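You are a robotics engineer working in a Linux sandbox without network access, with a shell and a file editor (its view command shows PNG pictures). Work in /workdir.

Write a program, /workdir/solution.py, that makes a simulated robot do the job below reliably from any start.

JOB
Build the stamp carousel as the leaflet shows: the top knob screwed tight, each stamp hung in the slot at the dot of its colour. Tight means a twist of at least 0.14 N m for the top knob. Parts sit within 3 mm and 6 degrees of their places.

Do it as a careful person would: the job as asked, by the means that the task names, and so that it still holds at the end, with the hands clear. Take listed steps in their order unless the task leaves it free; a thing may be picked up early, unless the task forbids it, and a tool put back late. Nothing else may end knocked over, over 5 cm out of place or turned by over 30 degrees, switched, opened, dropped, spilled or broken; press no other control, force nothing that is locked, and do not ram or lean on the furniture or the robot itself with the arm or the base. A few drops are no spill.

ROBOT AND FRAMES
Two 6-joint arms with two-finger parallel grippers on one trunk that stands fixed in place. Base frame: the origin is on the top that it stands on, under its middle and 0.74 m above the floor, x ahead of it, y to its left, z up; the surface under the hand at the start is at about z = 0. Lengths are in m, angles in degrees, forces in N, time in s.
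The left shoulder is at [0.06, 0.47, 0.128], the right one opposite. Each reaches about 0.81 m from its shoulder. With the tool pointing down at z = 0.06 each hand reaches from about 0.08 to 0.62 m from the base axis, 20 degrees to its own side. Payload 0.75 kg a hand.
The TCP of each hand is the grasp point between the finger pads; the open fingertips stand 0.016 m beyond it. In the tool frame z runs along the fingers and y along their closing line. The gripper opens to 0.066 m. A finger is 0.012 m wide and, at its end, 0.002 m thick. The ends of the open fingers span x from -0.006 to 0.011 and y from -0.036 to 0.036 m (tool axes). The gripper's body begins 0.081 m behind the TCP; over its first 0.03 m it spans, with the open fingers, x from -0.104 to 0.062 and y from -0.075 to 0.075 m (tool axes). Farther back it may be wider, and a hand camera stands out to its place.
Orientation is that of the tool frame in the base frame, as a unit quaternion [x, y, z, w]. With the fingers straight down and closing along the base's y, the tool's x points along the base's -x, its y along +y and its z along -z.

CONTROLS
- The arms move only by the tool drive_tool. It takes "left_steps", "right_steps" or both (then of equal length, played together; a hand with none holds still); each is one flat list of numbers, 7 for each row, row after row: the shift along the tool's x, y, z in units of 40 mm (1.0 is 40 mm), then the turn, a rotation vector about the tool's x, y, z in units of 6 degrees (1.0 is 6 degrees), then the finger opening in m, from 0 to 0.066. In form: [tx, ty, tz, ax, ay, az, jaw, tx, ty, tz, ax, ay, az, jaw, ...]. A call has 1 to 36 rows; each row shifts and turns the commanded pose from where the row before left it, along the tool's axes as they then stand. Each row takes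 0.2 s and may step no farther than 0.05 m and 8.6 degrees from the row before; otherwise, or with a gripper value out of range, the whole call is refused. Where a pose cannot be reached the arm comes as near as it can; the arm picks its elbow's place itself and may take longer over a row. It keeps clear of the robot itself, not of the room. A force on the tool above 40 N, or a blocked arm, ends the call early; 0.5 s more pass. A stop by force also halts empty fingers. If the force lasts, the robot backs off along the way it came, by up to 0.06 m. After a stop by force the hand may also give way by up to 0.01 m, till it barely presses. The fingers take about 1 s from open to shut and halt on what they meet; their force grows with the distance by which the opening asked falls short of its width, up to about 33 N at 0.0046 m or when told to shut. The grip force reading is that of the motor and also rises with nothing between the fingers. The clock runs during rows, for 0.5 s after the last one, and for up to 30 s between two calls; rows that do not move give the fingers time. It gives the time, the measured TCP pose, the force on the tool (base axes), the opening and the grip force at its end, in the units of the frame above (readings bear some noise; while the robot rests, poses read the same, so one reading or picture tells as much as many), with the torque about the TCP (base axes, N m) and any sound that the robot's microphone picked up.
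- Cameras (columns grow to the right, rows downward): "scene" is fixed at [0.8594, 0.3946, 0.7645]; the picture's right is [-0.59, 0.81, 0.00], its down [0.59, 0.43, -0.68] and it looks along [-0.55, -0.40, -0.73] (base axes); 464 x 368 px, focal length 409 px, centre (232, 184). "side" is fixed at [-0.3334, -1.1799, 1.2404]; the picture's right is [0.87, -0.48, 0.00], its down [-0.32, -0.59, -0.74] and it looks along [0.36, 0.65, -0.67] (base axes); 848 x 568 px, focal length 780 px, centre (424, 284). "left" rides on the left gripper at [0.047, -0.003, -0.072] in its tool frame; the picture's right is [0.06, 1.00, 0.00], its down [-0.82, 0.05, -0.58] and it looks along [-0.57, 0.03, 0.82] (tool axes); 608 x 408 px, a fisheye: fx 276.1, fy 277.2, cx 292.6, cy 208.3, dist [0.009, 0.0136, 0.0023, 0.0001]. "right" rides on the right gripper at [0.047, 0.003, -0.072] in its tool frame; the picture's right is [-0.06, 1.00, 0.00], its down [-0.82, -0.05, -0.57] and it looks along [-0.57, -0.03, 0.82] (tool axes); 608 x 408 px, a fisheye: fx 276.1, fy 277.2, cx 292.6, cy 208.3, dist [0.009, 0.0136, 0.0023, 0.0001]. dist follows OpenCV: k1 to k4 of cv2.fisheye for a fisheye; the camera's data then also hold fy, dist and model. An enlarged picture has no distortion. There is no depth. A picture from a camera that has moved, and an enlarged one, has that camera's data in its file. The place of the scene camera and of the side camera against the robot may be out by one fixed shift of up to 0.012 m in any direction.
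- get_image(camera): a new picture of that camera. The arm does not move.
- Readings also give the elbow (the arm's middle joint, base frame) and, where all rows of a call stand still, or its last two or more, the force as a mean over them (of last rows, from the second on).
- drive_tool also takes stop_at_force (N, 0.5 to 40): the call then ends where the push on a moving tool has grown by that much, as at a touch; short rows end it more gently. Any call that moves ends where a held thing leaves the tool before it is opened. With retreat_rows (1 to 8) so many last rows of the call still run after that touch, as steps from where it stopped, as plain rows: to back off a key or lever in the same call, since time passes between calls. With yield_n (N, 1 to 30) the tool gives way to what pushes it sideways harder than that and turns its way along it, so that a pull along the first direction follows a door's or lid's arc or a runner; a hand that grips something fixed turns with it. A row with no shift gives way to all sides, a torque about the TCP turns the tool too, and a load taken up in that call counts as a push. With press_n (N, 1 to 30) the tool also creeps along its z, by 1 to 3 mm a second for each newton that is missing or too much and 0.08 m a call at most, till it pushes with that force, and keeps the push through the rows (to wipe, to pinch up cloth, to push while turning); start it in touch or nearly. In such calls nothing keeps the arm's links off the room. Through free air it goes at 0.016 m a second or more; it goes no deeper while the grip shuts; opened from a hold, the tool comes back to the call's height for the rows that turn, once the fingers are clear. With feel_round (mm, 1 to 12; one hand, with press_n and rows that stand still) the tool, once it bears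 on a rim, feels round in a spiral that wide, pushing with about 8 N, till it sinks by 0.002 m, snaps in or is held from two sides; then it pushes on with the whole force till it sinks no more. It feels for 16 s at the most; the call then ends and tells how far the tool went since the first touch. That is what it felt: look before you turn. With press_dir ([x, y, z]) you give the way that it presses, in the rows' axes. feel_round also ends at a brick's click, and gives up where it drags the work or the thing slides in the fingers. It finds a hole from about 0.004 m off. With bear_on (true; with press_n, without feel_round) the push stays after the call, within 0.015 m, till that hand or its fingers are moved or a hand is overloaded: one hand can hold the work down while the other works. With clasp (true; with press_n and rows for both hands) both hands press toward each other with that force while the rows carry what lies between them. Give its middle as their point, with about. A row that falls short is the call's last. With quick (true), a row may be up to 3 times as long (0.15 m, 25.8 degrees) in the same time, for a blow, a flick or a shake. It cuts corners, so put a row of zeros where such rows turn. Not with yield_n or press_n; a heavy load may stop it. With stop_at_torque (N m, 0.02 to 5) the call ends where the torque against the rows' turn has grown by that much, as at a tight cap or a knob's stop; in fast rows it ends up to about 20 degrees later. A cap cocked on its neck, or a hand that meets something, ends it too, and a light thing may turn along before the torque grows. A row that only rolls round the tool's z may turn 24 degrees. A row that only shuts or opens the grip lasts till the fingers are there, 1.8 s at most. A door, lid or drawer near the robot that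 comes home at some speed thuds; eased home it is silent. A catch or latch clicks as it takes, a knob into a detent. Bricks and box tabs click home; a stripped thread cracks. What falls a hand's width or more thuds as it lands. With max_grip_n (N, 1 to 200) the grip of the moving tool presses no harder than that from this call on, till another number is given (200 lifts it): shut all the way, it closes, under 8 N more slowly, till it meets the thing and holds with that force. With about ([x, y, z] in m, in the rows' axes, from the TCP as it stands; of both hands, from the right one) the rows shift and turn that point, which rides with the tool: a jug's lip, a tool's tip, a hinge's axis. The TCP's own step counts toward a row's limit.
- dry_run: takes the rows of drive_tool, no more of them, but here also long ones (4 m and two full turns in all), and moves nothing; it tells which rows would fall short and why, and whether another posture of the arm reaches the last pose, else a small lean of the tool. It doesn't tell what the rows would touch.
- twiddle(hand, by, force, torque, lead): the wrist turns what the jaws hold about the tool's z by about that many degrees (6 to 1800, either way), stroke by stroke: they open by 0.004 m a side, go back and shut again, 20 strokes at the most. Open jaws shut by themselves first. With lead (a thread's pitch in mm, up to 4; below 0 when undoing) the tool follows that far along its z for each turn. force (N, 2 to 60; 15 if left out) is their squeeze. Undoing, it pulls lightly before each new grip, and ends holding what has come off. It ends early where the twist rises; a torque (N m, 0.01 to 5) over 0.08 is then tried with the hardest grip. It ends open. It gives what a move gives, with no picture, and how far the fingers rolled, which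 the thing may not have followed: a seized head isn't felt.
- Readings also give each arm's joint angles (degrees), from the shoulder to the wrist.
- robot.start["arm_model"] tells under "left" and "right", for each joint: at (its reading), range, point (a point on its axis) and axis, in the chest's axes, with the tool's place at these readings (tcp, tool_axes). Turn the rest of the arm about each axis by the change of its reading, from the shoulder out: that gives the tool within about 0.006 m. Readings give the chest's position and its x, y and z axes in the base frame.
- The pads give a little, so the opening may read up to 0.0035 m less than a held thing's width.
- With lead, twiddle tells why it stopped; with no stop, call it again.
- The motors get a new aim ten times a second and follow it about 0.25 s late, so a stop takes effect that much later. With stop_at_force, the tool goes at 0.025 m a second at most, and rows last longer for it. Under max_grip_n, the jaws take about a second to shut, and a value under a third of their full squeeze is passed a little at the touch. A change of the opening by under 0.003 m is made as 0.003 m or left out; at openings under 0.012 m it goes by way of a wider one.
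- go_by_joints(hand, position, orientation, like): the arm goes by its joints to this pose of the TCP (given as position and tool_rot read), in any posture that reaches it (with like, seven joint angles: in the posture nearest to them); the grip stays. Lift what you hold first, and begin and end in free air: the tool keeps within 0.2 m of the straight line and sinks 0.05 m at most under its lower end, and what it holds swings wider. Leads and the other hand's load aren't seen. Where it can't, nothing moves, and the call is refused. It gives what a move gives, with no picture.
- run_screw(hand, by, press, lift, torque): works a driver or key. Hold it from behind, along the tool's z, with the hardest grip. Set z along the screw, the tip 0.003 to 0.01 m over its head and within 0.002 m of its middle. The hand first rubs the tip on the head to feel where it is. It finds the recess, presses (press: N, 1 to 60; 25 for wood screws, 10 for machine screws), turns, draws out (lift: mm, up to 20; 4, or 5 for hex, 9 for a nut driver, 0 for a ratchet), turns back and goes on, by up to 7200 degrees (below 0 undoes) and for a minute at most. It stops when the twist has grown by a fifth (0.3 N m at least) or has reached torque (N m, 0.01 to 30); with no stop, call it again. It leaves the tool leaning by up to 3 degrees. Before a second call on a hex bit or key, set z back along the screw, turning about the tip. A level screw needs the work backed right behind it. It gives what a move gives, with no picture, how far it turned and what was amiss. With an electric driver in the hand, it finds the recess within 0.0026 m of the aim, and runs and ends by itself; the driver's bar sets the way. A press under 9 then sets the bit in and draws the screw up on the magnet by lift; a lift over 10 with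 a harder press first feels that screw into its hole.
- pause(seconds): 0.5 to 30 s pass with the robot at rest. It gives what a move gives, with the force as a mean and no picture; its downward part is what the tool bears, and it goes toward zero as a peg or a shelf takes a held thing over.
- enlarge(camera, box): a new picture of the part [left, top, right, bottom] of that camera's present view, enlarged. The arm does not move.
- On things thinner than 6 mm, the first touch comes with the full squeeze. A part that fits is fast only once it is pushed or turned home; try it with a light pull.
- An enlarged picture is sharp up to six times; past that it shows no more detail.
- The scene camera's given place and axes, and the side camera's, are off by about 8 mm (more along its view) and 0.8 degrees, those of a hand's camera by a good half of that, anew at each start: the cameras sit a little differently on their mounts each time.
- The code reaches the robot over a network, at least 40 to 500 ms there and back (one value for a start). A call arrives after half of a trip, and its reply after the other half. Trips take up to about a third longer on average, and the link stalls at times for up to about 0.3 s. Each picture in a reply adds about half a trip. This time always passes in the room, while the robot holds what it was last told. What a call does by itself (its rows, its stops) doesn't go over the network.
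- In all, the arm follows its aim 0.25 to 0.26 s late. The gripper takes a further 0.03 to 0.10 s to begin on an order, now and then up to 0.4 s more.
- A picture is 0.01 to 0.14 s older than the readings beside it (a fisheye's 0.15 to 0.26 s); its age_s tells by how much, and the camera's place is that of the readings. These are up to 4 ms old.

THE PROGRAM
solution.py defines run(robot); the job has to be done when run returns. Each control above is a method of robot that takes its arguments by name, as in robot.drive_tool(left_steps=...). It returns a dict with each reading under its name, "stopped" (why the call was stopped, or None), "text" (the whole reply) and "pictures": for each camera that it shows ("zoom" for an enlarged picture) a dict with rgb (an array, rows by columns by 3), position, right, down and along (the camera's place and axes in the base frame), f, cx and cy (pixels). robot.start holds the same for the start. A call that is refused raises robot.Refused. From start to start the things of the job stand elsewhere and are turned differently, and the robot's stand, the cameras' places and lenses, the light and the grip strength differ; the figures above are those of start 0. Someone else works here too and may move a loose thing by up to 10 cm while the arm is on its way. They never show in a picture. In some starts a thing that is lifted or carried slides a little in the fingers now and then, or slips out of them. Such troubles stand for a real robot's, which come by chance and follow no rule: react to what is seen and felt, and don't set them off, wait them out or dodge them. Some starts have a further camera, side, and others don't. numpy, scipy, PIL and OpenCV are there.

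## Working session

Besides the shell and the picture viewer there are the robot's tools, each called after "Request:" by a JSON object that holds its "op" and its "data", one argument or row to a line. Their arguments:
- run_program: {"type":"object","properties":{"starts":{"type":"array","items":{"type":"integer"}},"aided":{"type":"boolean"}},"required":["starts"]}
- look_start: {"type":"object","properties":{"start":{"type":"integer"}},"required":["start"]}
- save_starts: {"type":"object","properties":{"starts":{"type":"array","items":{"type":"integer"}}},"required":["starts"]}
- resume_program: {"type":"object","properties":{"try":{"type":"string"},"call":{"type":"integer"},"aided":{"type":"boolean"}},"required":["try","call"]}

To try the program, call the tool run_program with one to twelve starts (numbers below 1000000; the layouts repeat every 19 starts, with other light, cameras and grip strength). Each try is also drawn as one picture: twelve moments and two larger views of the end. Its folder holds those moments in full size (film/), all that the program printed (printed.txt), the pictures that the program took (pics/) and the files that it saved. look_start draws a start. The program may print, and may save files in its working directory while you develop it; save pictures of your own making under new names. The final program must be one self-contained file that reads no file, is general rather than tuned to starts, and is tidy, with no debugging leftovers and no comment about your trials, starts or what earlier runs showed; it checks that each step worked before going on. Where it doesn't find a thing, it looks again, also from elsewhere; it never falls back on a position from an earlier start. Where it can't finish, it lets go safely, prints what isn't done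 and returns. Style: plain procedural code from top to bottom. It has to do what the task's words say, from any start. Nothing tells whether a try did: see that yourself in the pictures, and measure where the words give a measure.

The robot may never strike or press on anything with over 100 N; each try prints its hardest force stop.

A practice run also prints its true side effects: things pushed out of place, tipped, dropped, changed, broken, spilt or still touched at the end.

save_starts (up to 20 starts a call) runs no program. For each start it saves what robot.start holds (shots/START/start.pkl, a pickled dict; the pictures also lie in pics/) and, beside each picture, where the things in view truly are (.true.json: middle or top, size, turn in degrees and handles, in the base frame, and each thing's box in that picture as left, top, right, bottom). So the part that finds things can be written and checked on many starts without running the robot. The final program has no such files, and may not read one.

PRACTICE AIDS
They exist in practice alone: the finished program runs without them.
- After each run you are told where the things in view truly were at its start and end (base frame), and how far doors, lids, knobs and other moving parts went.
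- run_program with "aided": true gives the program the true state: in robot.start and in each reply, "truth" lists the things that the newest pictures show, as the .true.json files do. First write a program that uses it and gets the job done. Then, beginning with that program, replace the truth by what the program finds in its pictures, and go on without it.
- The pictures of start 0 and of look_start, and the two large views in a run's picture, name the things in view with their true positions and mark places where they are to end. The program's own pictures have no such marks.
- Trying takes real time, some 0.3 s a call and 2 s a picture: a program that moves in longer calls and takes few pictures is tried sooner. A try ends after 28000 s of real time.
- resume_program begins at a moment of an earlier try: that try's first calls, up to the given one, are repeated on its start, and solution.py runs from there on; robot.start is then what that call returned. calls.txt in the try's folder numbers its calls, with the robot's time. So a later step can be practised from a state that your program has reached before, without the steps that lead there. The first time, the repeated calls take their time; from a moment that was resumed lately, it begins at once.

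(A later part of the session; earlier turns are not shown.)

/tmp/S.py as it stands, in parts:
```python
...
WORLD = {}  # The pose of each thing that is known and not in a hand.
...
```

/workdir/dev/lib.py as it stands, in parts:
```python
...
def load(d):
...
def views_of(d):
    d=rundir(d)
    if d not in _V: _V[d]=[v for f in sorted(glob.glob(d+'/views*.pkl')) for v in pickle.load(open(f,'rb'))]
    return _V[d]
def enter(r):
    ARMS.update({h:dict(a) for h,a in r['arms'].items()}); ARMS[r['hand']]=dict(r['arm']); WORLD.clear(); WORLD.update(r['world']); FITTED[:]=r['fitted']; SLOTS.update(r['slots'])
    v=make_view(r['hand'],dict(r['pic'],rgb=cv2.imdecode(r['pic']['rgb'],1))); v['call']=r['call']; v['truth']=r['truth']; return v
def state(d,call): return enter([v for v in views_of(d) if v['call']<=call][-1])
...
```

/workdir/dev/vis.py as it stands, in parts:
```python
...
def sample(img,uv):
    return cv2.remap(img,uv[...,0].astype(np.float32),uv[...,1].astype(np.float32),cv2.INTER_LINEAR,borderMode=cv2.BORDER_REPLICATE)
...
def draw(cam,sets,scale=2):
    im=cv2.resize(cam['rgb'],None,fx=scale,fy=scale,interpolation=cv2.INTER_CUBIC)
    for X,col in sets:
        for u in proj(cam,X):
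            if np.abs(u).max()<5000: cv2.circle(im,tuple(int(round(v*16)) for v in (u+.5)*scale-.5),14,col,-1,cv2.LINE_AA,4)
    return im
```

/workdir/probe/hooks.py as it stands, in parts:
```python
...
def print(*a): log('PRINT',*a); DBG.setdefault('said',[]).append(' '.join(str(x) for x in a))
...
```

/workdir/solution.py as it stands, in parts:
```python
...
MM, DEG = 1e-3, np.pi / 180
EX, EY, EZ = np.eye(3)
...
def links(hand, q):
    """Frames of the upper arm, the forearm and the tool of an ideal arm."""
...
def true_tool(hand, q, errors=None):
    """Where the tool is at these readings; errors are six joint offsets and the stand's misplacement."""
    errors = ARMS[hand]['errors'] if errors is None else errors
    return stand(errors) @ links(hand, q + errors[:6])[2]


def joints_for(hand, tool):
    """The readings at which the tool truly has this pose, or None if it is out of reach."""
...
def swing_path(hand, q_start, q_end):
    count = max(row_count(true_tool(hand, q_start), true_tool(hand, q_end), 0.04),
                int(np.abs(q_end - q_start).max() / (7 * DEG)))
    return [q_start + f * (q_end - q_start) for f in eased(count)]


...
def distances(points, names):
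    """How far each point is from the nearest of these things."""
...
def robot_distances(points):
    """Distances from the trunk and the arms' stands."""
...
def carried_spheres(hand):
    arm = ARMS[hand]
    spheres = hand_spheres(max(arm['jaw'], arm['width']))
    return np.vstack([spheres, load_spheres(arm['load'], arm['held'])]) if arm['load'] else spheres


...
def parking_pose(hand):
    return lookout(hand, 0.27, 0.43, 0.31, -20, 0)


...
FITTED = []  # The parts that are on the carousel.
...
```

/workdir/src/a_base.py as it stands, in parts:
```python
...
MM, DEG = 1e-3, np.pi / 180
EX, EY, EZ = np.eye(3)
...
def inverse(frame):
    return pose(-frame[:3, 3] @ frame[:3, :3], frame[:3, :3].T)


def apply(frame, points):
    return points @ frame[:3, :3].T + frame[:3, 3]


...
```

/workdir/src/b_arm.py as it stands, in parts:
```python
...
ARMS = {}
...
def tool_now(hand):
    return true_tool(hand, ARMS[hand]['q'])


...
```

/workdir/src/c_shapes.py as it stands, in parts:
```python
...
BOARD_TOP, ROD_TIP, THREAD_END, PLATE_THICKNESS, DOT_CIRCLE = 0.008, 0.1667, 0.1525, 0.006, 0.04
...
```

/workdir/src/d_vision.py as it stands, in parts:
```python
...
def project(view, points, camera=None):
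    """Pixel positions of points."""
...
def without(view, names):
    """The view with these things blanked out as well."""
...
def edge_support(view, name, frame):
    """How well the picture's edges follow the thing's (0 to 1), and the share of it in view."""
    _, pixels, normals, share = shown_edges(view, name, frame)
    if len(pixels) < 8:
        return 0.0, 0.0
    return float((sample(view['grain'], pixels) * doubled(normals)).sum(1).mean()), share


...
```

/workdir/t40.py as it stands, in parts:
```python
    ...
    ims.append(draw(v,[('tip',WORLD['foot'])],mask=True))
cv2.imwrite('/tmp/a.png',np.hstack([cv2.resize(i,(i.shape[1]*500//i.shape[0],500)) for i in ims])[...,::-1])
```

```bash
cd /workdir && cat > t73.py <<'E'
"""rod views with the plate in hand"""
from dev.lib import *
import dev.lib as LB
rows=[]
for d,calls in (('037_start194',(120,122)),('037_start208',(139,141)),('037_start207',(108,110)),('037_start204',(128,130)),('037_start204',(202,204))):
    ims=[]
    for c in calls:
        v=state(d,c); h=v['hand']; tip=apply(WORLD['foot'],EZ*ROD_TIP)
        print(d,v['call'],'tool',(tool_now(h)[:3,3]/MM).round(),'cam-tip',((v['camera'][:3,3]-tip)/MM).round(),'sup',np.round(edge_support(without(v,['plate']),'tip',WORLD['foot']),2))
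        ims.append(cv2.resize(draw(v,[('tip',WORLD['foot'])]),(300,300)))
    rows.append(np.vstack(ims))
cv2.imwrite('/tmp/a.png',np.hstack(rows)[...,::-1])
E
python t73.py; cat src/d_vision.py; grep -n "tip" src/c_shapes.py src/e_find.py
```

```text
037_start194 120 tool [317.   2. 171.] cam-tip [ 63. 108.  66.] sup [0.1 1. ]
037_start194 122 tool [ 156. -111.  163.] cam-tip [-98.  -6.  58.] sup [0.21 1.  ]
037_start208 139 tool [317.   1. 170.] cam-tip [ 62. 110.  61.] sup [0.03 1.  ]
037_start208 141 tool [ 157. -112.  163.] cam-tip [-98.  -3.  55.] sup [0.32 1.  ]
037_start207 108 tool [170. -58. 168.] cam-tip [-118.   48.   64.] sup [0.06 1.  ]
037_start207 110 tool [362. -25. 169.] cam-tip [74. 81. 65.] sup [0.55 1.  ]
037_start204 128 tool [318.  -1. 170.] cam-tip [ 62. 111.  58.] sup [0.17 1.  ]
037_start204 130 tool [ 160. -114.  166.] cam-tip [-97.  -3.  54.] sup [0.38 1.  ]
037_start204 202 tool [317.  -2. 168.] cam-tip [ 64. 110.  56.] sup [0.31 1.  ]
037_start204 204 tool [ 157. -113.  163.] cam-tip [-96.  -2.  52.] sup [0.46 1.  ]
# ---------------------------------------------------------------- pictures

def project(view, points, camera=None):
    """Pixel positions of points."""
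    local = apply(inverse(view['camera'] if camera is None else camera), points)
    if view['bend'] is None:
        flat = local[..., :2] / np.maximum(local[..., 2:], 1e-3)
    else:
        off_axis = np.hypot(local[..., :1], local[..., 1:2]) + 1e-12
        angle = np.arctan2(off_axis, local[..., 2:])
        flat = local[..., :2] / off_axis * angle * np.polyval(view['bend'], angle * angle)
    return flat * view['focal'] + view['centre']


def sample(image, pixels):
    """Interpolated values; zero outside the picture."""
    if pixels.size == 0:
        return np.zeros(pixels.shape[:-1] + image.shape[2:], np.float32)
    spots = np.clip(pixels, -9999, 9999).astype(np.float32).reshape(-1, pixels.shape[-2], 2)
    return cv2.remap(image, spots, None, cv2.INTER_LINEAR).reshape(pixels.shape[:-1] + image.shape[2:])


def clear_of_fingers(view):
    """One where the picture shows the room, zero where it shows the fingers or ends."""
    mask = np.zeros(view['size'][::-1], np.uint8)
    mask[3:-3, 3:-3] = 1
    outer, inner, back, back_up, outer_up = FINGER_CORNERS
    corners = np.array([outer + [0.001, 0.001, 0.001], inner + [0.001, -0.001, 0.001], back + [-0.001, -0.001, 0.001],
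                        back_up - EY * MM, (-0.025, 0.005, -0.05), (-0.02, 0.008, -0.085), (0.02, 0.05, -0.085),
                        (0.018, 0.033, -0.055), (0.017, 0.02, -0.03), outer_up + EX * MM]) + EY * view['width'] / 2
    border = joined([line(a, b, 0.004) for a, b in zip(corners, np.roll(corners, -1, 0))])[0]
    for side in (1, -1):
        pixels = project(view, border * [1, side, 1], ARMS[view['hand']]['mount'])
        cv2.fillPoly(mask, [np.clip(pixels, -9999, 9999).round().astype(np.int32)], 0)
    return cv2.erode(mask, np.ones((5, 5), np.uint8)).astype(np.float32)


def without(view, names):
    """The view with these things blanked out as well."""
    clear = view['clear'].copy()
    for name in names:
        for radius, bottom, top in HULLS[kind(name)]:
            rims = np.vstack([ring(radius + MM, height, 32)[0] for height in (bottom - MM, top + MM)])
            pixels = np.clip(project(view, apply(frame_of(name), rims)), -9999, 9999)
            cv2.fillConvexPoly(clear, cv2.convexHull(pixels.round().astype(np.int32)), 0)
    return dict(view, clear=clear)


def place_camera(view):
    view['camera'] = true_tool(view['hand'], view['q']) @ ARMS[view['hand']]['mount']
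    view['clear'] = clear_of_fingers(view)


def lens_of(picture):
    return dict(size=np.array(picture['rgb'].shape[1::-1]), focal=np.array([picture['f'], picture.get('fy', picture['f'])]),
                centre=np.array([picture['cx'], picture['cy']]) - 0.5,
                bend=np.r_[picture['dist'][::-1], 1.0] if picture.get('model') == 'fisheye' else None)


def make_view(hand, picture):
    arm = ARMS[hand]
    q = ideal_joints(hand, given_camera(picture) @ inverse(arm['given_mount']))
    rgb = np.ascontiguousarray(picture['rgb'], np.uint8)
    if q is not None and np.abs(q - arm['q']).max() < DEG:
        arm['q'] = q
    view = dict(hand=hand, q=arm['q'], width=arm['width'], rgb=rgb,
                lab=cv2.cvtColor(rgb / np.float32(255), cv2.COLOR_RGB2Lab) * np.float32([1, 1.5, 1.5]), **lens_of(picture))
    view['grain'] = grain(view['lab'], *((1.6, 0.5) if view['bend'] is None else (1.0, 0.8)))
    place_camera(view)
    return view


def look(robot, hand):
    return make_view(hand, robot.get_image(camera=hand)['pictures'][hand])


def look_closely(robot, hand, point, radius):
    """An enlarged picture of what lies within the radius of a point."""
    lens, camera = ARMS[hand]['lens'], tool_now(hand) @ ARMS[hand]['mount']
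    half = np.clip(lens['focal'][0] * radius / np.linalg.norm(point - camera[:3, 3]), 45, 150)
    centre = np.clip(project(lens, point, camera), half, lens['size'] - half)
    box = np.round(np.r_[centre - half, centre + half]).astype(int).tolist()
    return make_view(hand, robot.enlarge(camera=hand, box=box)['pictures']['zoom'])


def grain(lab, blur, faint):
    """Edge directions as doubled angles (cosine, sine), of length near one on any clear edge."""
    smooth = cv2.GaussianBlur(lab, (0, 0), blur)
    gx, gy = cv2.Sobel(smooth, -1, 1, 0) / 8, cv2.Sobel(smooth, -1, 0, 1) / 8
    xx, yy, xy = (gx * gx).sum(2), (gy * gy).sum(2), (gx * gy).sum(2)
    return np.dstack([xx - yy, 2 * xy]) / (xx + yy + faint ** 2)[..., None]


def doubled(directions):
    x, y = directions[..., 0], directions[..., 1]
    return np.stack([x * x - y * y, 2 * x * y], -1)


def colour_at(points, views):
    spots = [(view, project(view, points)) for view in views]
    return np.median(np.concatenate([sample(view['rgb'], pixels)[sample(view['clear'], pixels) > 0.9]
                                     for view, pixels in spots]), axis=0)


def learn_table_colour(hand, views):
    """Notes how the hand's camera shows the table. If that is too bright for it, it is reckoned from the dark foot."""
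    views = [view for view in views if view['hand'] == hand]
    colour = colour_at(np.array(list(product(np.arange(0.08, 0.22, 0.01), np.arange(-0.12, 0.12, 0.01), [0]))), views)
    if colour.max() > 245 and 'foot' in WORLD:
        colour = colour_at(apply(WORLD['foot'], patch('foot')), views) / np.float32(PAINTS['foot'][0])
    ARMS[hand]['table colour'] = colour


def tints(view, pixels):
    """Logarithms, taken against the table's colour, of the colours and of the brightest that the camera can show."""
    colours = sample(view['rgb'], pixels)
    both = np.concatenate([colours, np.full_like(colours, 255)], axis=-1)
    return np.log(both / np.tile(ARMS[view['hand']]['table colour'], 2) + np.float32(0.05))


def paint_miss(name, tint):
    """Squared distance of tints from a paint; shade and gloss count less than hue."""
    colour, shade = PAINTS[name]
    paint = np.log(np.array(colour) + 0.05)
    hue = unit(paint - paint.mean())
    strength = hue @ paint
    scales = np.array([np.full(3, 1 / 3) / shade, hue / (0.05 + 0.22 * strength),
                       np.cross(hue, unit(np.ones(3))) / (0.05 + 0.04 * strength)])
    return (((tint[..., :3] - np.minimum(paint, tint[..., 3:])) @ scales.T) ** 2).sum(-1)


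def paint_match(name, tint):
    return 1 / (1 + (paint_miss(name, tint) / 9) ** 2)


# ---------------------------------------------------------------- fitting shapes to edges

WIDE, NARROW = (8, 5, 3, 2, 1.2, 0.7), (3, 2, 1.2, 0.7)  # How far (mm) an edge is sought in each round of a fit.


def shown_edges(view, name, frame):
    """The visible edge points of a thing: (own frame, pixels, normals in the picture, share in view)."""
    eye = apply(inverse(frame), view['camera'][:3, 3])
    if name == 'fingers':
        points, tangents = finger_edges(view['width'])
    else:
        points, tangents = outline(name, eye, max(0.7 * MM, 2 * np.linalg.norm(eye) / view['focal'][0]))
    pixels = project(view, apply(frame, points))
    along = unit(project(view, apply(frame, points + 1e-4 * tangents)) - pixels)
    seen = sample(np.ones_like(view['clear']) if name == 'fingers' else view['clear'], pixels) > 0.9
    return points[seen], pixels[seen], along[seen, ::-1] * [1, -1], seen.mean()


def match_edges(view, name, frame, reach):
    """For each visible edge point, the picture's best edge within reach (m) across it."""
    points, pixels, normals, _ = shown_edges(view, name, frame)
    if len(points) < 8:
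        return None
    placed = apply(frame, points)
    rate = np.column_stack([((project(view, placed + 1e-5 * e) - pixels) * normals).sum(1) / 1e-5 for e in np.eye(3)])
    scale = np.linalg.norm(rate, axis=1)
    span = max(1.5, reach * np.median(scale))
    offsets = np.arange(-int(span) - 3, int(span) + 4.0)
    across = pixels[:, None] + normals[:, None] * offsets[:, None]
    along = normals[:, None, ::-1] * [1, -1]
    colours = sum(sample(view['lab'], across + k * along) for k in (-1, 0, 1)) / 3
    slope = np.linalg.norm(colours[:, 2:] - colours[:, :-2], axis=2) / 2
    left, middle, right = slope[:, :-2], slope[:, 1:-1], slope[:, 2:]
    peak = (middle >= left) & (middle > right)
    if name != 'fingers':
        peak &= sample(view['clear'], across[:, 2:-2]) > 0.5
    merit = peak * np.sqrt(middle) * np.exp(-0.5 * (offsets[2:-2] / span) ** 2)
    best = np.arange(len(points)), merit.argmax(1)
    found = offsets[2:-2][best[1]] + (0.5 * (left - right) / np.minimum(left - 2 * middle + right, -1e-6))[best]
    return dict(view=view, name=name, points=points, pixels=pixels + normals * found[:, None], normals=normals,
                weight=np.minimum(middle[best] / 2.5, 1) * peak[best], gap=found / scale, scale=scale,
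                slope=np.hstack([rate, np.cross(placed - frame[:3, 3], rate)]) / scale[:, None],
                blur=np.maximum(0.25 * span, 0.5) / scale)


def fit(name, guess, views, shift, tilt, reaches):
    """Fits a thing to the edges in the views. The guess may be off by shift (mm) and tilt (degrees) per axis."""
    spread = np.r_[np.broadcast_to(shift, 3) * MM, np.broadcast_to(tilt, 3) * DEG]
    frame = guess
    for reach in reaches:
        matches = [m for m in (match_edges(view, name, frame, reach * MM) for view in views) if m]
        if not matches:
            return guess
        slope, gap, weight, blur = (np.concatenate([m[key] for m in matches])
                                    for key in ('slope', 'gap', 'weight', 'blur'))
        step, back = np.zeros(6), difference(frame, guess)
        for _ in range(5):
            trust = 0.1 * weight / (blur ** 2 + (gap - slope @ step) ** 2)
            step = np.linalg.solve(slope.T @ (slope * trust[:, None]) + np.diag(spread ** -2),
                                   slope.T @ (trust * gap) + back / spread ** 2)
        frame = nudge(frame, step)
    return frame


def edge_support(view, name, frame):
    """How well the picture's edges follow the thing's (0 to 1), and the share of it in view."""
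    _, pixels, normals, share = shown_edges(view, name, frame)
    if len(pixels) < 8:
        return 0.0, 0.0
    return float((sample(view['grain'], pixels) * doubled(normals)).sum(1).mean()), share


def quality(name, frame, views, shape=None):
    """How well the views show this thing, or this part of its shape, in this pose, by edges and paint (0 to 1)."""
    total = weights = 0.0
    for view in views:
        support, share = edge_support(view, shape or name, frame)
        if name in PAINTS and share > 0:
            pixels = project(view, apply(frame, patch(name)))
            seen = sample(view['clear'], pixels) > 0.9
            support *= 0.2 + 0.8 * np.percentile(paint_match(name, tints(view, pixels[seen])), 60) if seen.any() else 0.6
        total, weights = total + support * share, weights + share
    return total / max(weights, 0.4)


def recognised(name, frame, views, shape=None):
    """Whether the views show the thing in this pose. With very clear edges, shade or gloss may falsify its paint."""
    return quality(name, frame, views, shape) > 0.32 or quality(None, frame, views, shape or name) > 0.68


def evidence(name, frame, views):
    """How much edge this pose explains. Unlike quality, it favours the pose that accounts for more detail."""
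    total = 0.0
    for view in views:
        _, pixels, normals, _ = shown_edges(view, name, frame)
        total += ((sample(view['grain'], pixels) * doubled(normals)).sum(1) - 0.2).sum()
    return total


def calibrate_mount(hand, views):
    """Finds where the camera sits on the hand from where it shows the fingers."""
    arm = ARMS[hand]
    views = [dict(view, camera=arm['given_mount']) for view in views]
    starts = [pose(np.array([x, y, z]) * MM) for x in (-6, 0, 6) for y in (-5, 0, 5) for z in (-8, 0, 8)]
    fits = [fit('fingers', start, views, 5, 0.3, (4, 3, 2, 1, 0.5)) for start in starts]
    fingers = max(fits, key=lambda frame: sum(edge_support(view, 'fingers', frame)[0] for view in views))
    arm['mount'] = inverse(fit('fingers', fingers, views, 5, 0.3, (0.5, 0.5))) @ arm['given_mount']


src/c_shapes.py:12:    'tip': [(0, 153), (3.9, 153), (3.9, 165.7), (3, 166.7), (0, 166.7)],
src/c_shapes.py:27:# Colours as multiples of the table's, with how far their brightness varies, and a circle (mm) inside the paint.
```

View /tmp/a.png

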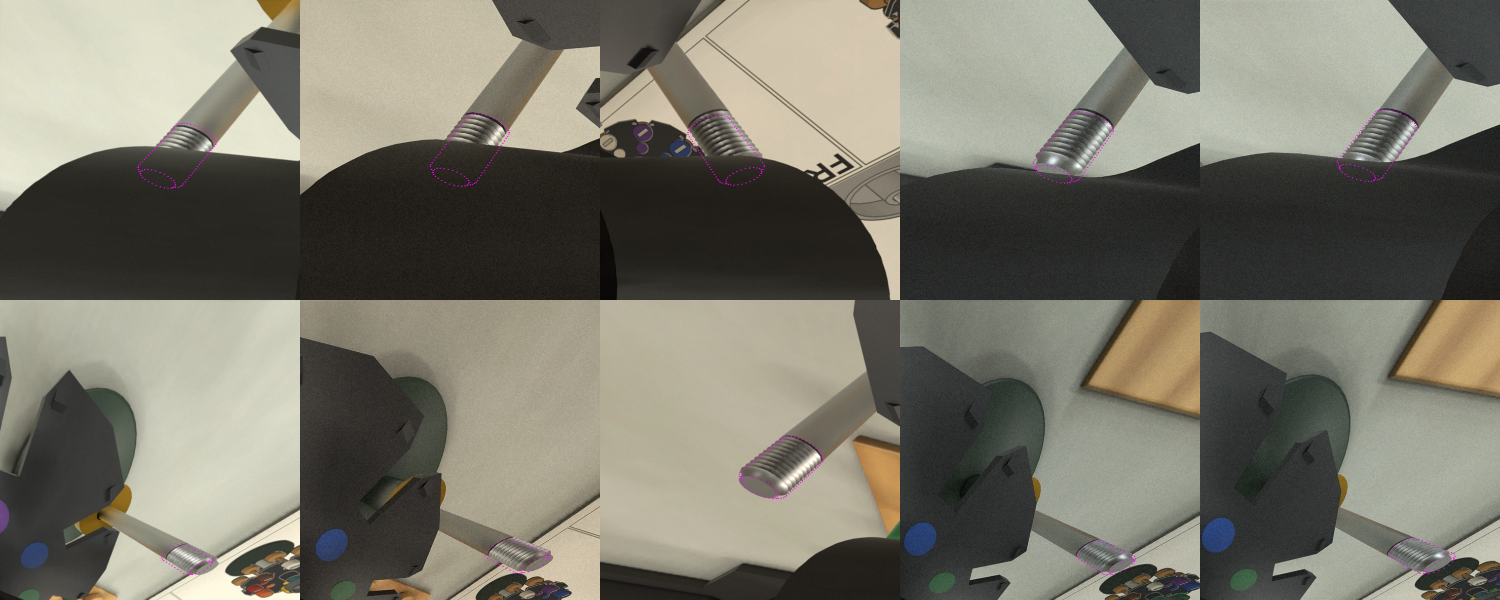

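```bash
cd /workdir && cat > t74.py <<'E'
from dev.lib import *
ims=[]
def pick(d,h,w):
    rs=[r for r in views_of(d) if r['hand']==h and r['pic'].get('model')=='fisheye' and r['call']>40]
    return enter(min(rs,key=lambda r:abs(r['arm']['width']-w)))
for d,h,w in (('037_start194','left',.024),('037_start195','right',.022),('037_start194','left',.042),('037_start195','right',.066)):
    v=pick(d,h,w); im=np.clip((v['rgb']/255.)**.5*255,0,255).astype(np.uint8)
    cs=cv2.findContours((v['clear']>.5).astype(np.uint8),cv2.RETR_LIST,cv2.CHAIN_APPROX_NONE)[0]; cv2.drawContours(im,cs,-1,(255,0,255),1); ims.append(im); print(v['width'])
cv2.imwrite('/tmp/a.png',np.vstack([np.hstack(ims[:2]),np.hstack(ims[2:])])[...,::-1])
for d,calls in (('037_start194',(120,122)),('037_start208',(139,141)),('037_start207',(108,110)),('037_start204',(128,130))):
    for c in calls:
        v=state(d,c); print(project(ARMS['left']['lens'],apply(WORLD['foot'],EZ*ROD_TIP),v['camera']),apply(inverse(tool_now('left'))@WORLD['foot'],EZ*ROD_TIP)/MM)
E
python t74.py
```

```text
0.0244
0.022
0.042
0.0659
[ 71.26 195.95] [-13.38 -97.78   7.88]
[564.38 140.1 ] [ 34.43  92.48 -12.62]
[ 90.36 219.39] [-22.47 -95.29   9.67]
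[583.82 138.36] [ 39.6   89.83 -14.2 ]
[498.39 218.19] [-9.6  96.26  3.97]
[ 53.43 164.54] [  9.36 -97.13  -0.49]
[ 82.88 221.9 ] [-20.38 -93.65   8.76]
[576.91 142.85] [ 38.25  90.86 -10.79]
```

View /tmp/a.png

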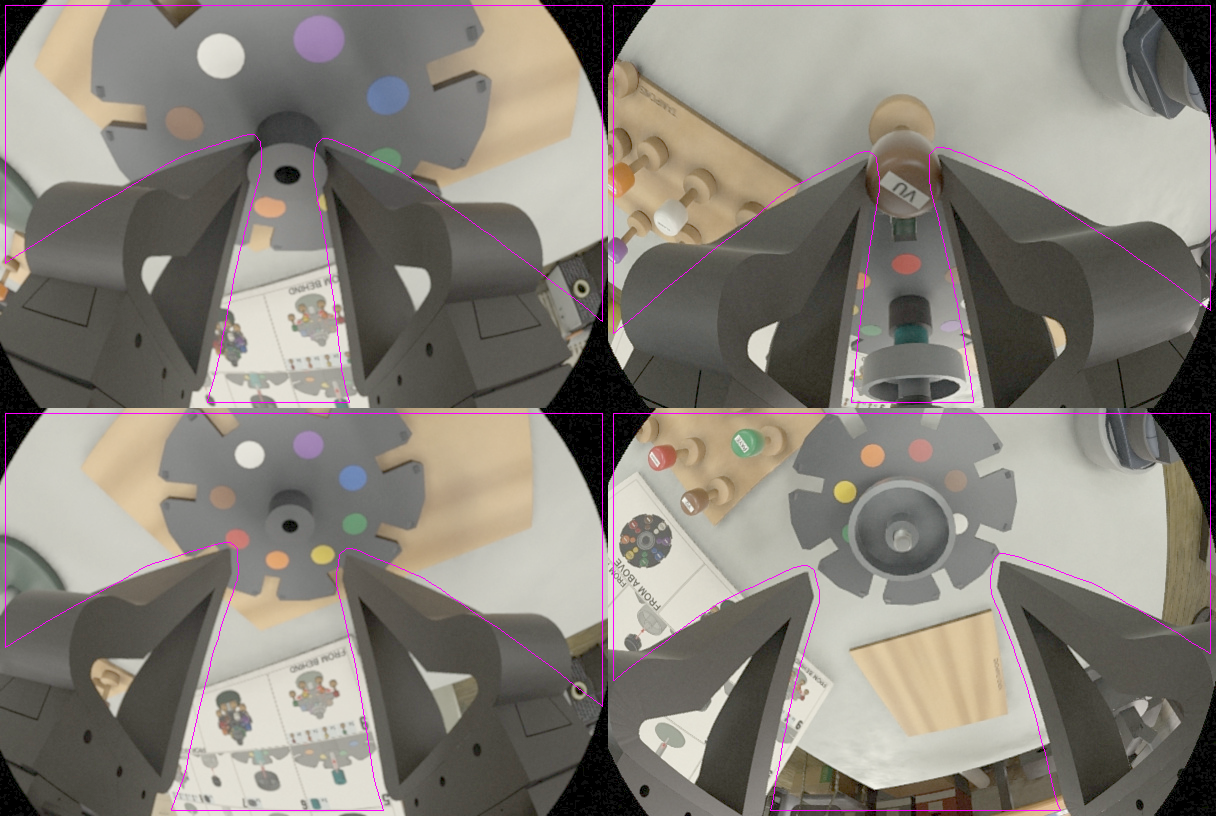

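```bash
cd /workdir && cat > t75.py <<'E'
from dev.lib import *
import dev.lib as LB
ims=[]
d='037_start195'
for h,w in (('left',.0185),('left',.029),('left',.038),('left',.048),('right',.008),('right',.022),('right',.04),('right',.066)):
    rs=[r for r in views_of(d) if r['hand']==h and r['pic'].get('model')=='fisheye']
    v=enter(min(rs,key=lambda r:abs(r['arm']['width']-w))); M=ARMS[h]['mount']; print(h,v['width'])
    row=[]
    for x in (float(a) for a in sys.argv[1:]):
        y,z=np.meshgrid(np.arange(0,90,.5),np.arange(20,-90,-.5))
        P=np.stack([np.full_like(y,x),-(y+v['width']/2/MM),z],-1)*MM
        im=np.clip((sample(v['rgb'],project(v,P,M))/255.)**.5*255,0,255).astype(np.uint8)
        im[::20,::2]=(255,0,0); im[::2,::20]=(255,0,0); row.append(im)
    ims.append(np.vstack(row))
cv2.imwrite('/tmp/a.png',np.hstack(ims)[...,::-1])
E
python t75.py 18 0 -20
```

```text
left 0.022
left 0.0239
left 0.0382
left 0.0484
right 0.0218
right 0.022
right 0.04
right 0.0659
```

View /tmp/a.png

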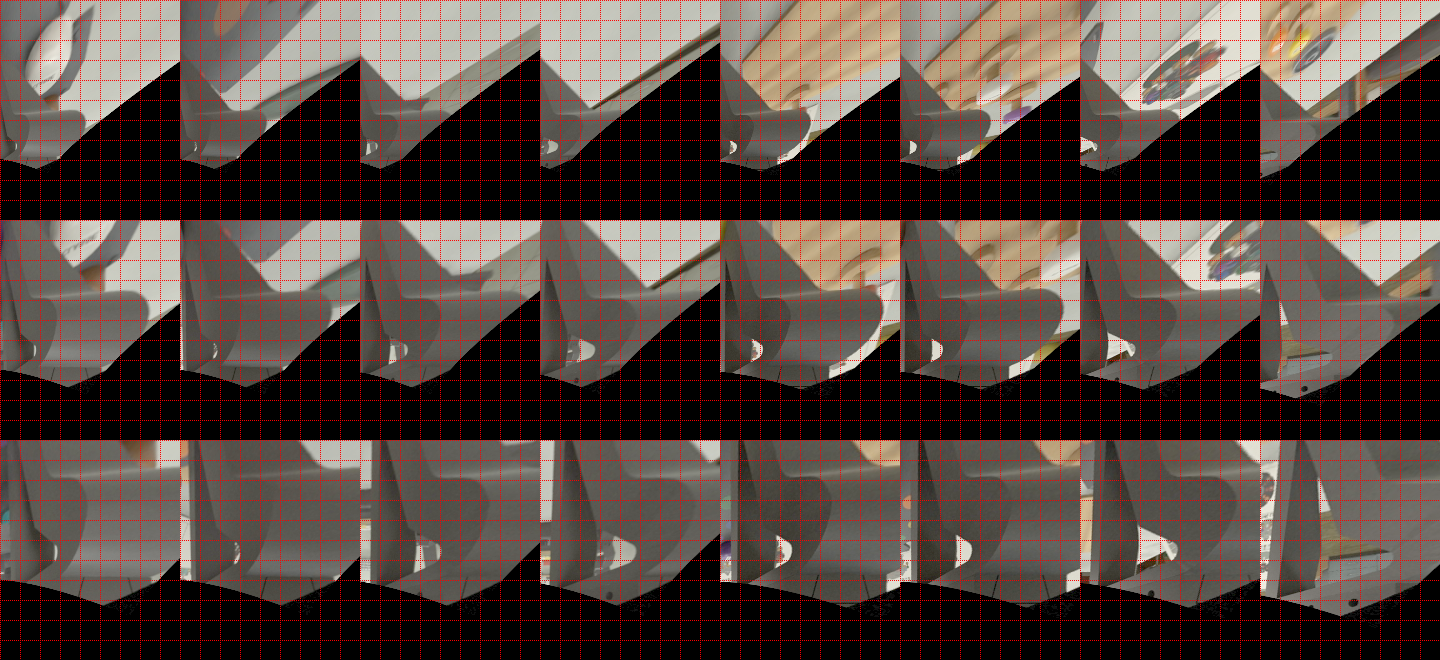

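```bash
cd /workdir && sed -i 's/np.arange(0,90,.5),np.arange(20,-90,-.5)/np.arange(0,45,.25),np.arange(-20,-75,-.25)/; s/im\[::20,::2\]/im[::40,::2]/; s/im\[::2,::20\]/im[::2,::40]/' t75.py && python t75.py 22 26 30
```

```text
left 0.022
left 0.0239
left 0.0382
left 0.0484
right 0.0218
right 0.022
right 0.04
right 0.0659
```

View /tmp/a.png

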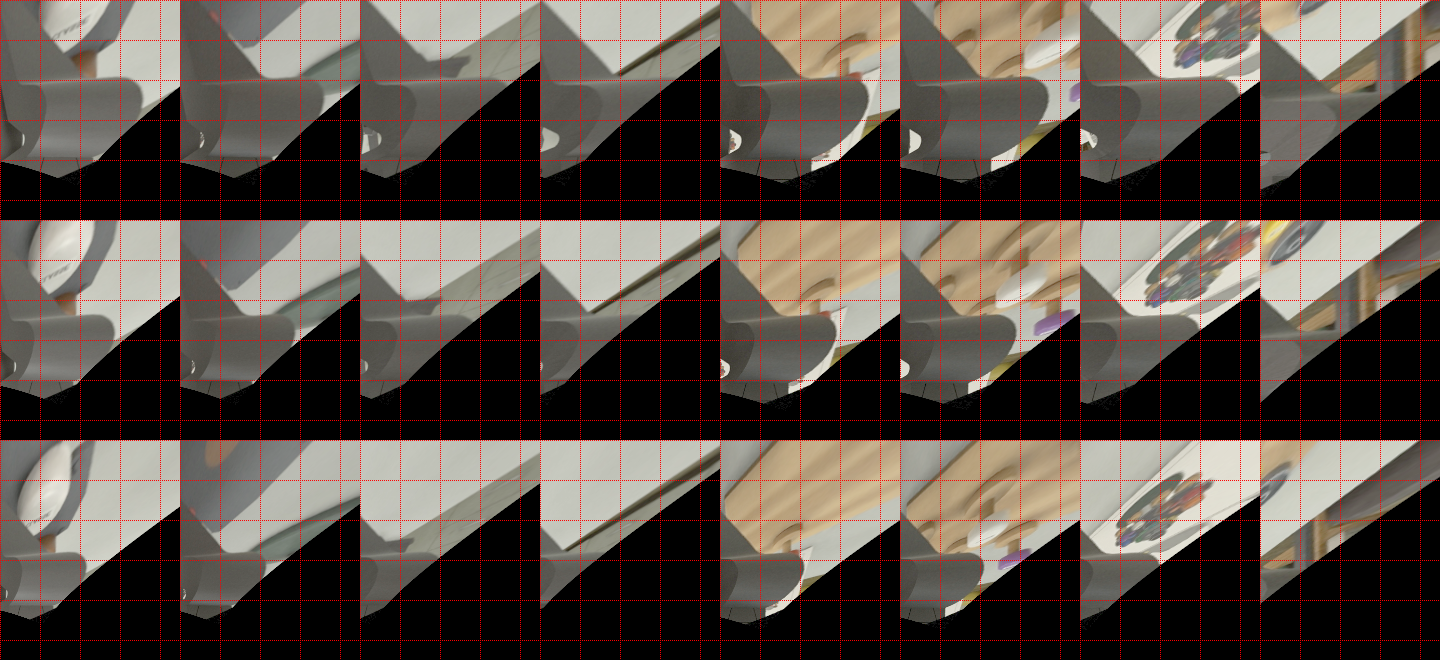

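```bash
cd /workdir && for d in runs/036* runs/037*; do echo $d $(grep -E " rod \[|=====| carry " $d/log.txt | awk '/=====/{part=substr($3,1,4); next} /carry/{h=substr($4,3,1); next} {sub(/.*rod /,""); sub(/ moved.*sup/,""); print part h $0}'); done; awk '/def find_rod/{p=1} /def hover/{p=0} p' runs/036_start80/solution.py
cat > t76.py <<'E'
from dev.lib import *
def detail(h,q,sp):
    tool=true_tool(h,q); fa=apply(links(h,q)[1],np.outer([.1,.17,.24],EX)); P=apply(tool,sp[:,:3])
    return 'fore/robot %.0f hand/robot %.0f'%((robot_distances(fa)-.045).min()/MM,(robot_distances(P)-sp[:,3]).min()/MM),{n:round(g/MM) for n in WORLD for g in [(distances(P,[n])-sp[:,3]).min()] if g<.03}
st=pickle.load(open('runs/037_start194/states.pkl','rb')); a,w,f,s=st[130]; ARMS.update(a); WORLD.update(w); FITTED[:]=f
h='left'; sp=carried_spheres(h); q0=ARMS[h]['q']; q1=joints_for(h,parking_pose(h)); print(q0/DEG,q1/DEG)
for q in swing_path(h,q0,q1)[:12]: print((true_tool(h,q)[:3,3]/MM).round(),detail(h,q,sp))
v=state('037_start204',130); print(detail(h,ARMS[h]['q'],carried_spheres(h)))
E
python t76.py
```

```text
runs/036_start76 colul[242.9 -44.7 167.6] 0.85 bearl[242.9 -44.8 167.5] 0.85 platl[242.7 -45.2 166.7] 0.42 colll[242.8 -44.8 167.3] 0.84 dishr[241.8 -45.8 166.1] 0.89 knobr[241.7 -45.6 165.5] 0.82
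runs/036_start78 colul[232.1 -34.4 167.3] 0.73 bearl[232.1 -34.7 167.8] 0.75 platl[232.1 -35.0 168.0] 0.63 colll[232.3 -34.9 167.6] 0.87 dishr[232.3 -35.6 165.6] 0.75 knobr[232.0 -35.5 166.8] 0.82
runs/036_start79 colul[243.2 -44.8 167.0] 0.80 bearl[243.3 -44.8 167.0] 0.70 platl[243.4 -44.7 167.7] 0.69 colll[243.4 -44.6 167.8] 0.87 dishr[242.7 -45.0 167.6] 0.88 knobr[242.6 -45.1 168.0] 0.81
runs/036_start80 colul[231.9 -45.4 168.2] 0.79 bearl[232.1 -45.7 168.0] 0.71
runs/036_start82 colul[244.0 -46.2 166.8] 0.83 bearl[244.1 -45.9 167.4] 0.80 platl[244.0 -46.4 167.6] 0.60 colll[244.3 -46.3 167.3] 0.86 dishr[243.7 -45.9 166.9] 0.91 knobr[243.3 -46.3 166.6] 0.92
runs/036_start83 colul[263.1 -41.6 167.0] 0.89 bearl[263.1 -41.5 167.3] 0.81 platl[263.3 -41.3 167.5] 0.77 colll[263.0 -41.9 167.7] 0.87 dishr[263.3 -43.5 166.9] 0.88 knobr[262.9 -43.6 167.2] 0.84
runs/036_start84 colul[242.6 -45.4 167.0] 0.83 colur[243.4 -46.4 168.5] 0.69 bearl[243.8 -45.8 167.0] 0.78 platl[243.9 -45.7 167.4] 0.69 colll[243.7 -46.2 167.1] 0.82 dishr[243.5 -46.8 168.2] 0.87 knobr[243.3 -46.8 168.4] 0.88
runs/036_start87 colur[229.1 -36.4 168.5] 0.74 bearl[229.5 -35.7 166.2] 0.62 platl[230.2 -35.8 166.9] 0.73 colll[229.8 -35.9 166.6] 0.77 dishr[229.5 -36.2 168.6] 0.85 knobr[229.3 -36.4 168.4] 0.73
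runs/036_start89 colul[266.4 -41.2 167.3] 0.80 bearl[266.6 -40.9 167.3] 0.75 platl[266.5 -41.0 167.3] 0.74 colll[266.4 -41.4 166.7] 0.89 dishr[264.7 -40.3 167.9] 0.83 knobr[264.6 -40.4 168.9] 0.86
runs/036_start92 colul[221.2 -20.3 167.6] 0.78 bearl[221.3 -20.1 167.4] 0.77 platl[220.0 -21.1 166.7] 0.72 colll[221.6 -20.3 167.3] 0.87 dishr[220.7 -21.8 167.0] 0.84 knobr[220.8 -22.0 167.1] 0.77
runs/037_start191 colul[223.6 -14.2 166.2] 0.87 bearl[223.3 -13.5 167.3] 0.79 platl[223.0 -14.4 167.0] 0.74 colll[223.4 -13.6 166.9] 0.91 dishr[223.2 -15.0 166.8] 0.86 knobr[223.0 -14.7 166.9] 0.85
runs/037_start194 colul[230.6 -44.9 168.5] 0.81 bearl[230.4 -44.9 168.6] 0.81
runs/037_start195 colul[239.4 -32.5 166.9] 0.81 bearl[239.6 -32.6 166.8] 0.78 platl[239.9 -32.0 167.0] 0.32 colll[239.3 -32.4 166.9] 0.84 dishr[239.8 -32.7 167.6] 0.82 knobr[239.8 -32.7 167.4] 0.80
runs/037_start199 colul[238.5 -45.2 166.6] 0.81 bearl[238.3 -44.9 167.2] 0.77 platl[238.3 -44.8 167.2] 0.68 colll[238.4 -44.9 167.3] 0.84 dishr[238.1 -44.9 166.7] 0.88 knobr[238.2 -44.6 166.6] 0.91
runs/037_start200 colul[206.4 4.2 166.9] 0.82 bearl[206.6 4.6 165.8] 0.73 platl[206.2 4.6 167.4] 0.56 colll[206.1 4.9 167.0] 0.87 dishr[205.3 3.2 167.4] 0.85 knobr[205.4 3.2 166.8] 0.86
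runs/037_start202 colul[241.6 -43.1 167.2] 0.84 bearl[241.6 -42.5 168.0] 0.80 platl[241.9 -42.8 167.7] 0.65 colll[241.9 -43.2 166.9] 0.81 dishr[240.8 -44.3 166.9] 0.88 knobr[240.8 -44.2 167.1] 0.76
runs/037_start204 colul[234.6 -49.7 165.6] 0.75 bearl[234.6 -49.6 166.1] 0.76 platl[234.7 -49.3 166.4] 0.57 platl[234.8 -49.4 166.4] 0.52
runs/037_start205 colul[229.5 -43.7 167.3] 0.69 bearl[229.4 -43.6 167.1] 0.72 platl[229.7 -43.7 166.9] 0.65 colll[229.4 -44.4 166.6] 0.56 dishr[229.6 -43.8 167.1] 0.83 knobr[229.6 -44.0 167.1] 0.84
runs/037_start207 colul[265.1 -42.0 166.1] 0.85 bearl[265.5 -42.1 166.3] 0.83 platl[265.6 -41.8 166.4] 0.72 colll[265.4 -41.8 166.4] 0.82 dishr[263.7 -41.8 167.9] 0.84 knobr[263.9 -41.9 167.9] 0.84
runs/037_start208 colul[231.7 -46.8 167.2] 0.80 bearl[231.7 -47.0 166.9] 0.85
def find_rod(robot, hand, over):
    """Looks at the rod's tip from both sides of the load and returns where it is."""
    name = ARMS[hand]['load']
    away, lower = HULLS[name][:, 0].max() + 0.018, EZ * (0.045 if name == 'plate' else 0)
    sideways = unit(over[:3, 1] * [1, 1, 0])
    toward_camera, views = np.cross(EZ, sideways), []
    for side in sorted((sideways, -sideways), key=lambda side: side @ (over - tool_now(hand))[:3, 3]):
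        for angle in np.array([0, -25, 25, -50, 50] if name == 'plate' else [-25, 0, -50, 25]) * DEG:
            path = route(hand, pose(away * (np.cos(angle) * side + np.sin(angle) * toward_camera) - lower) @ over)
            if path:
                run_path(robot, hand, path, True)
                view = without(look_closely(robot, hand, apply(WORLD['foot'], EZ * 0.16), 0.018), [name])
                if edge_support(view, 'tip', WORLD['foot'])[1] > 0.7:
                    views.append(view)
                    break
    frame = fit('tip', WORLD['foot'], views, (3, 3, 1 if len(views) > 1 else 0.1), 0.01, (*NARROW, 0.4, 0.3))
    if quality('tip', frame, views) < 0.5:
        raise Trouble('the rod is not where it was')
    move_carousel(frame[:3, 3])
    return apply(frame, EZ * ROD_TIP)


[ 81.28  35.18  26.74  -0.26 101.15  11.51] [  9.43 -24.55  98.35   2.79 106.13  -8.86]
[145. -68. 286.] ('fore/robot 29 hand/robot -15', {})
[155. -61. 289.] ('fore/robot 38 hand/robot -6', {})
[172. -51. 293.] ('fore/robot 53 hand/robot 9', {})
[193. -36. 299.] ('fore/robot 74 hand/robot 29', {})
[218. -15. 305.] ('fore/robot 99 hand/robot 55', {})
[244.  12. 312.] ('fore/robot 127 hand/robot 84', {})
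[271.  44. 319.] ('fore/robot 158 hand/robot 116', {})
[294.  81. 325.] ('fore/robot 190 hand/robot 150', {})
[314. 122. 331.] ('fore/robot 222 hand/robot 183', {})
[328. 166. 334.] ('fore/robot 252 hand/robot 215', {})
[336. 209. 337.] ('fore/robot 251 hand/robot 245', {})
[338. 252. 337.] ('fore/robot 249 hand/robot 272', {})
('fore/robot 26 hand/robot 21', {'foot': 15})
```

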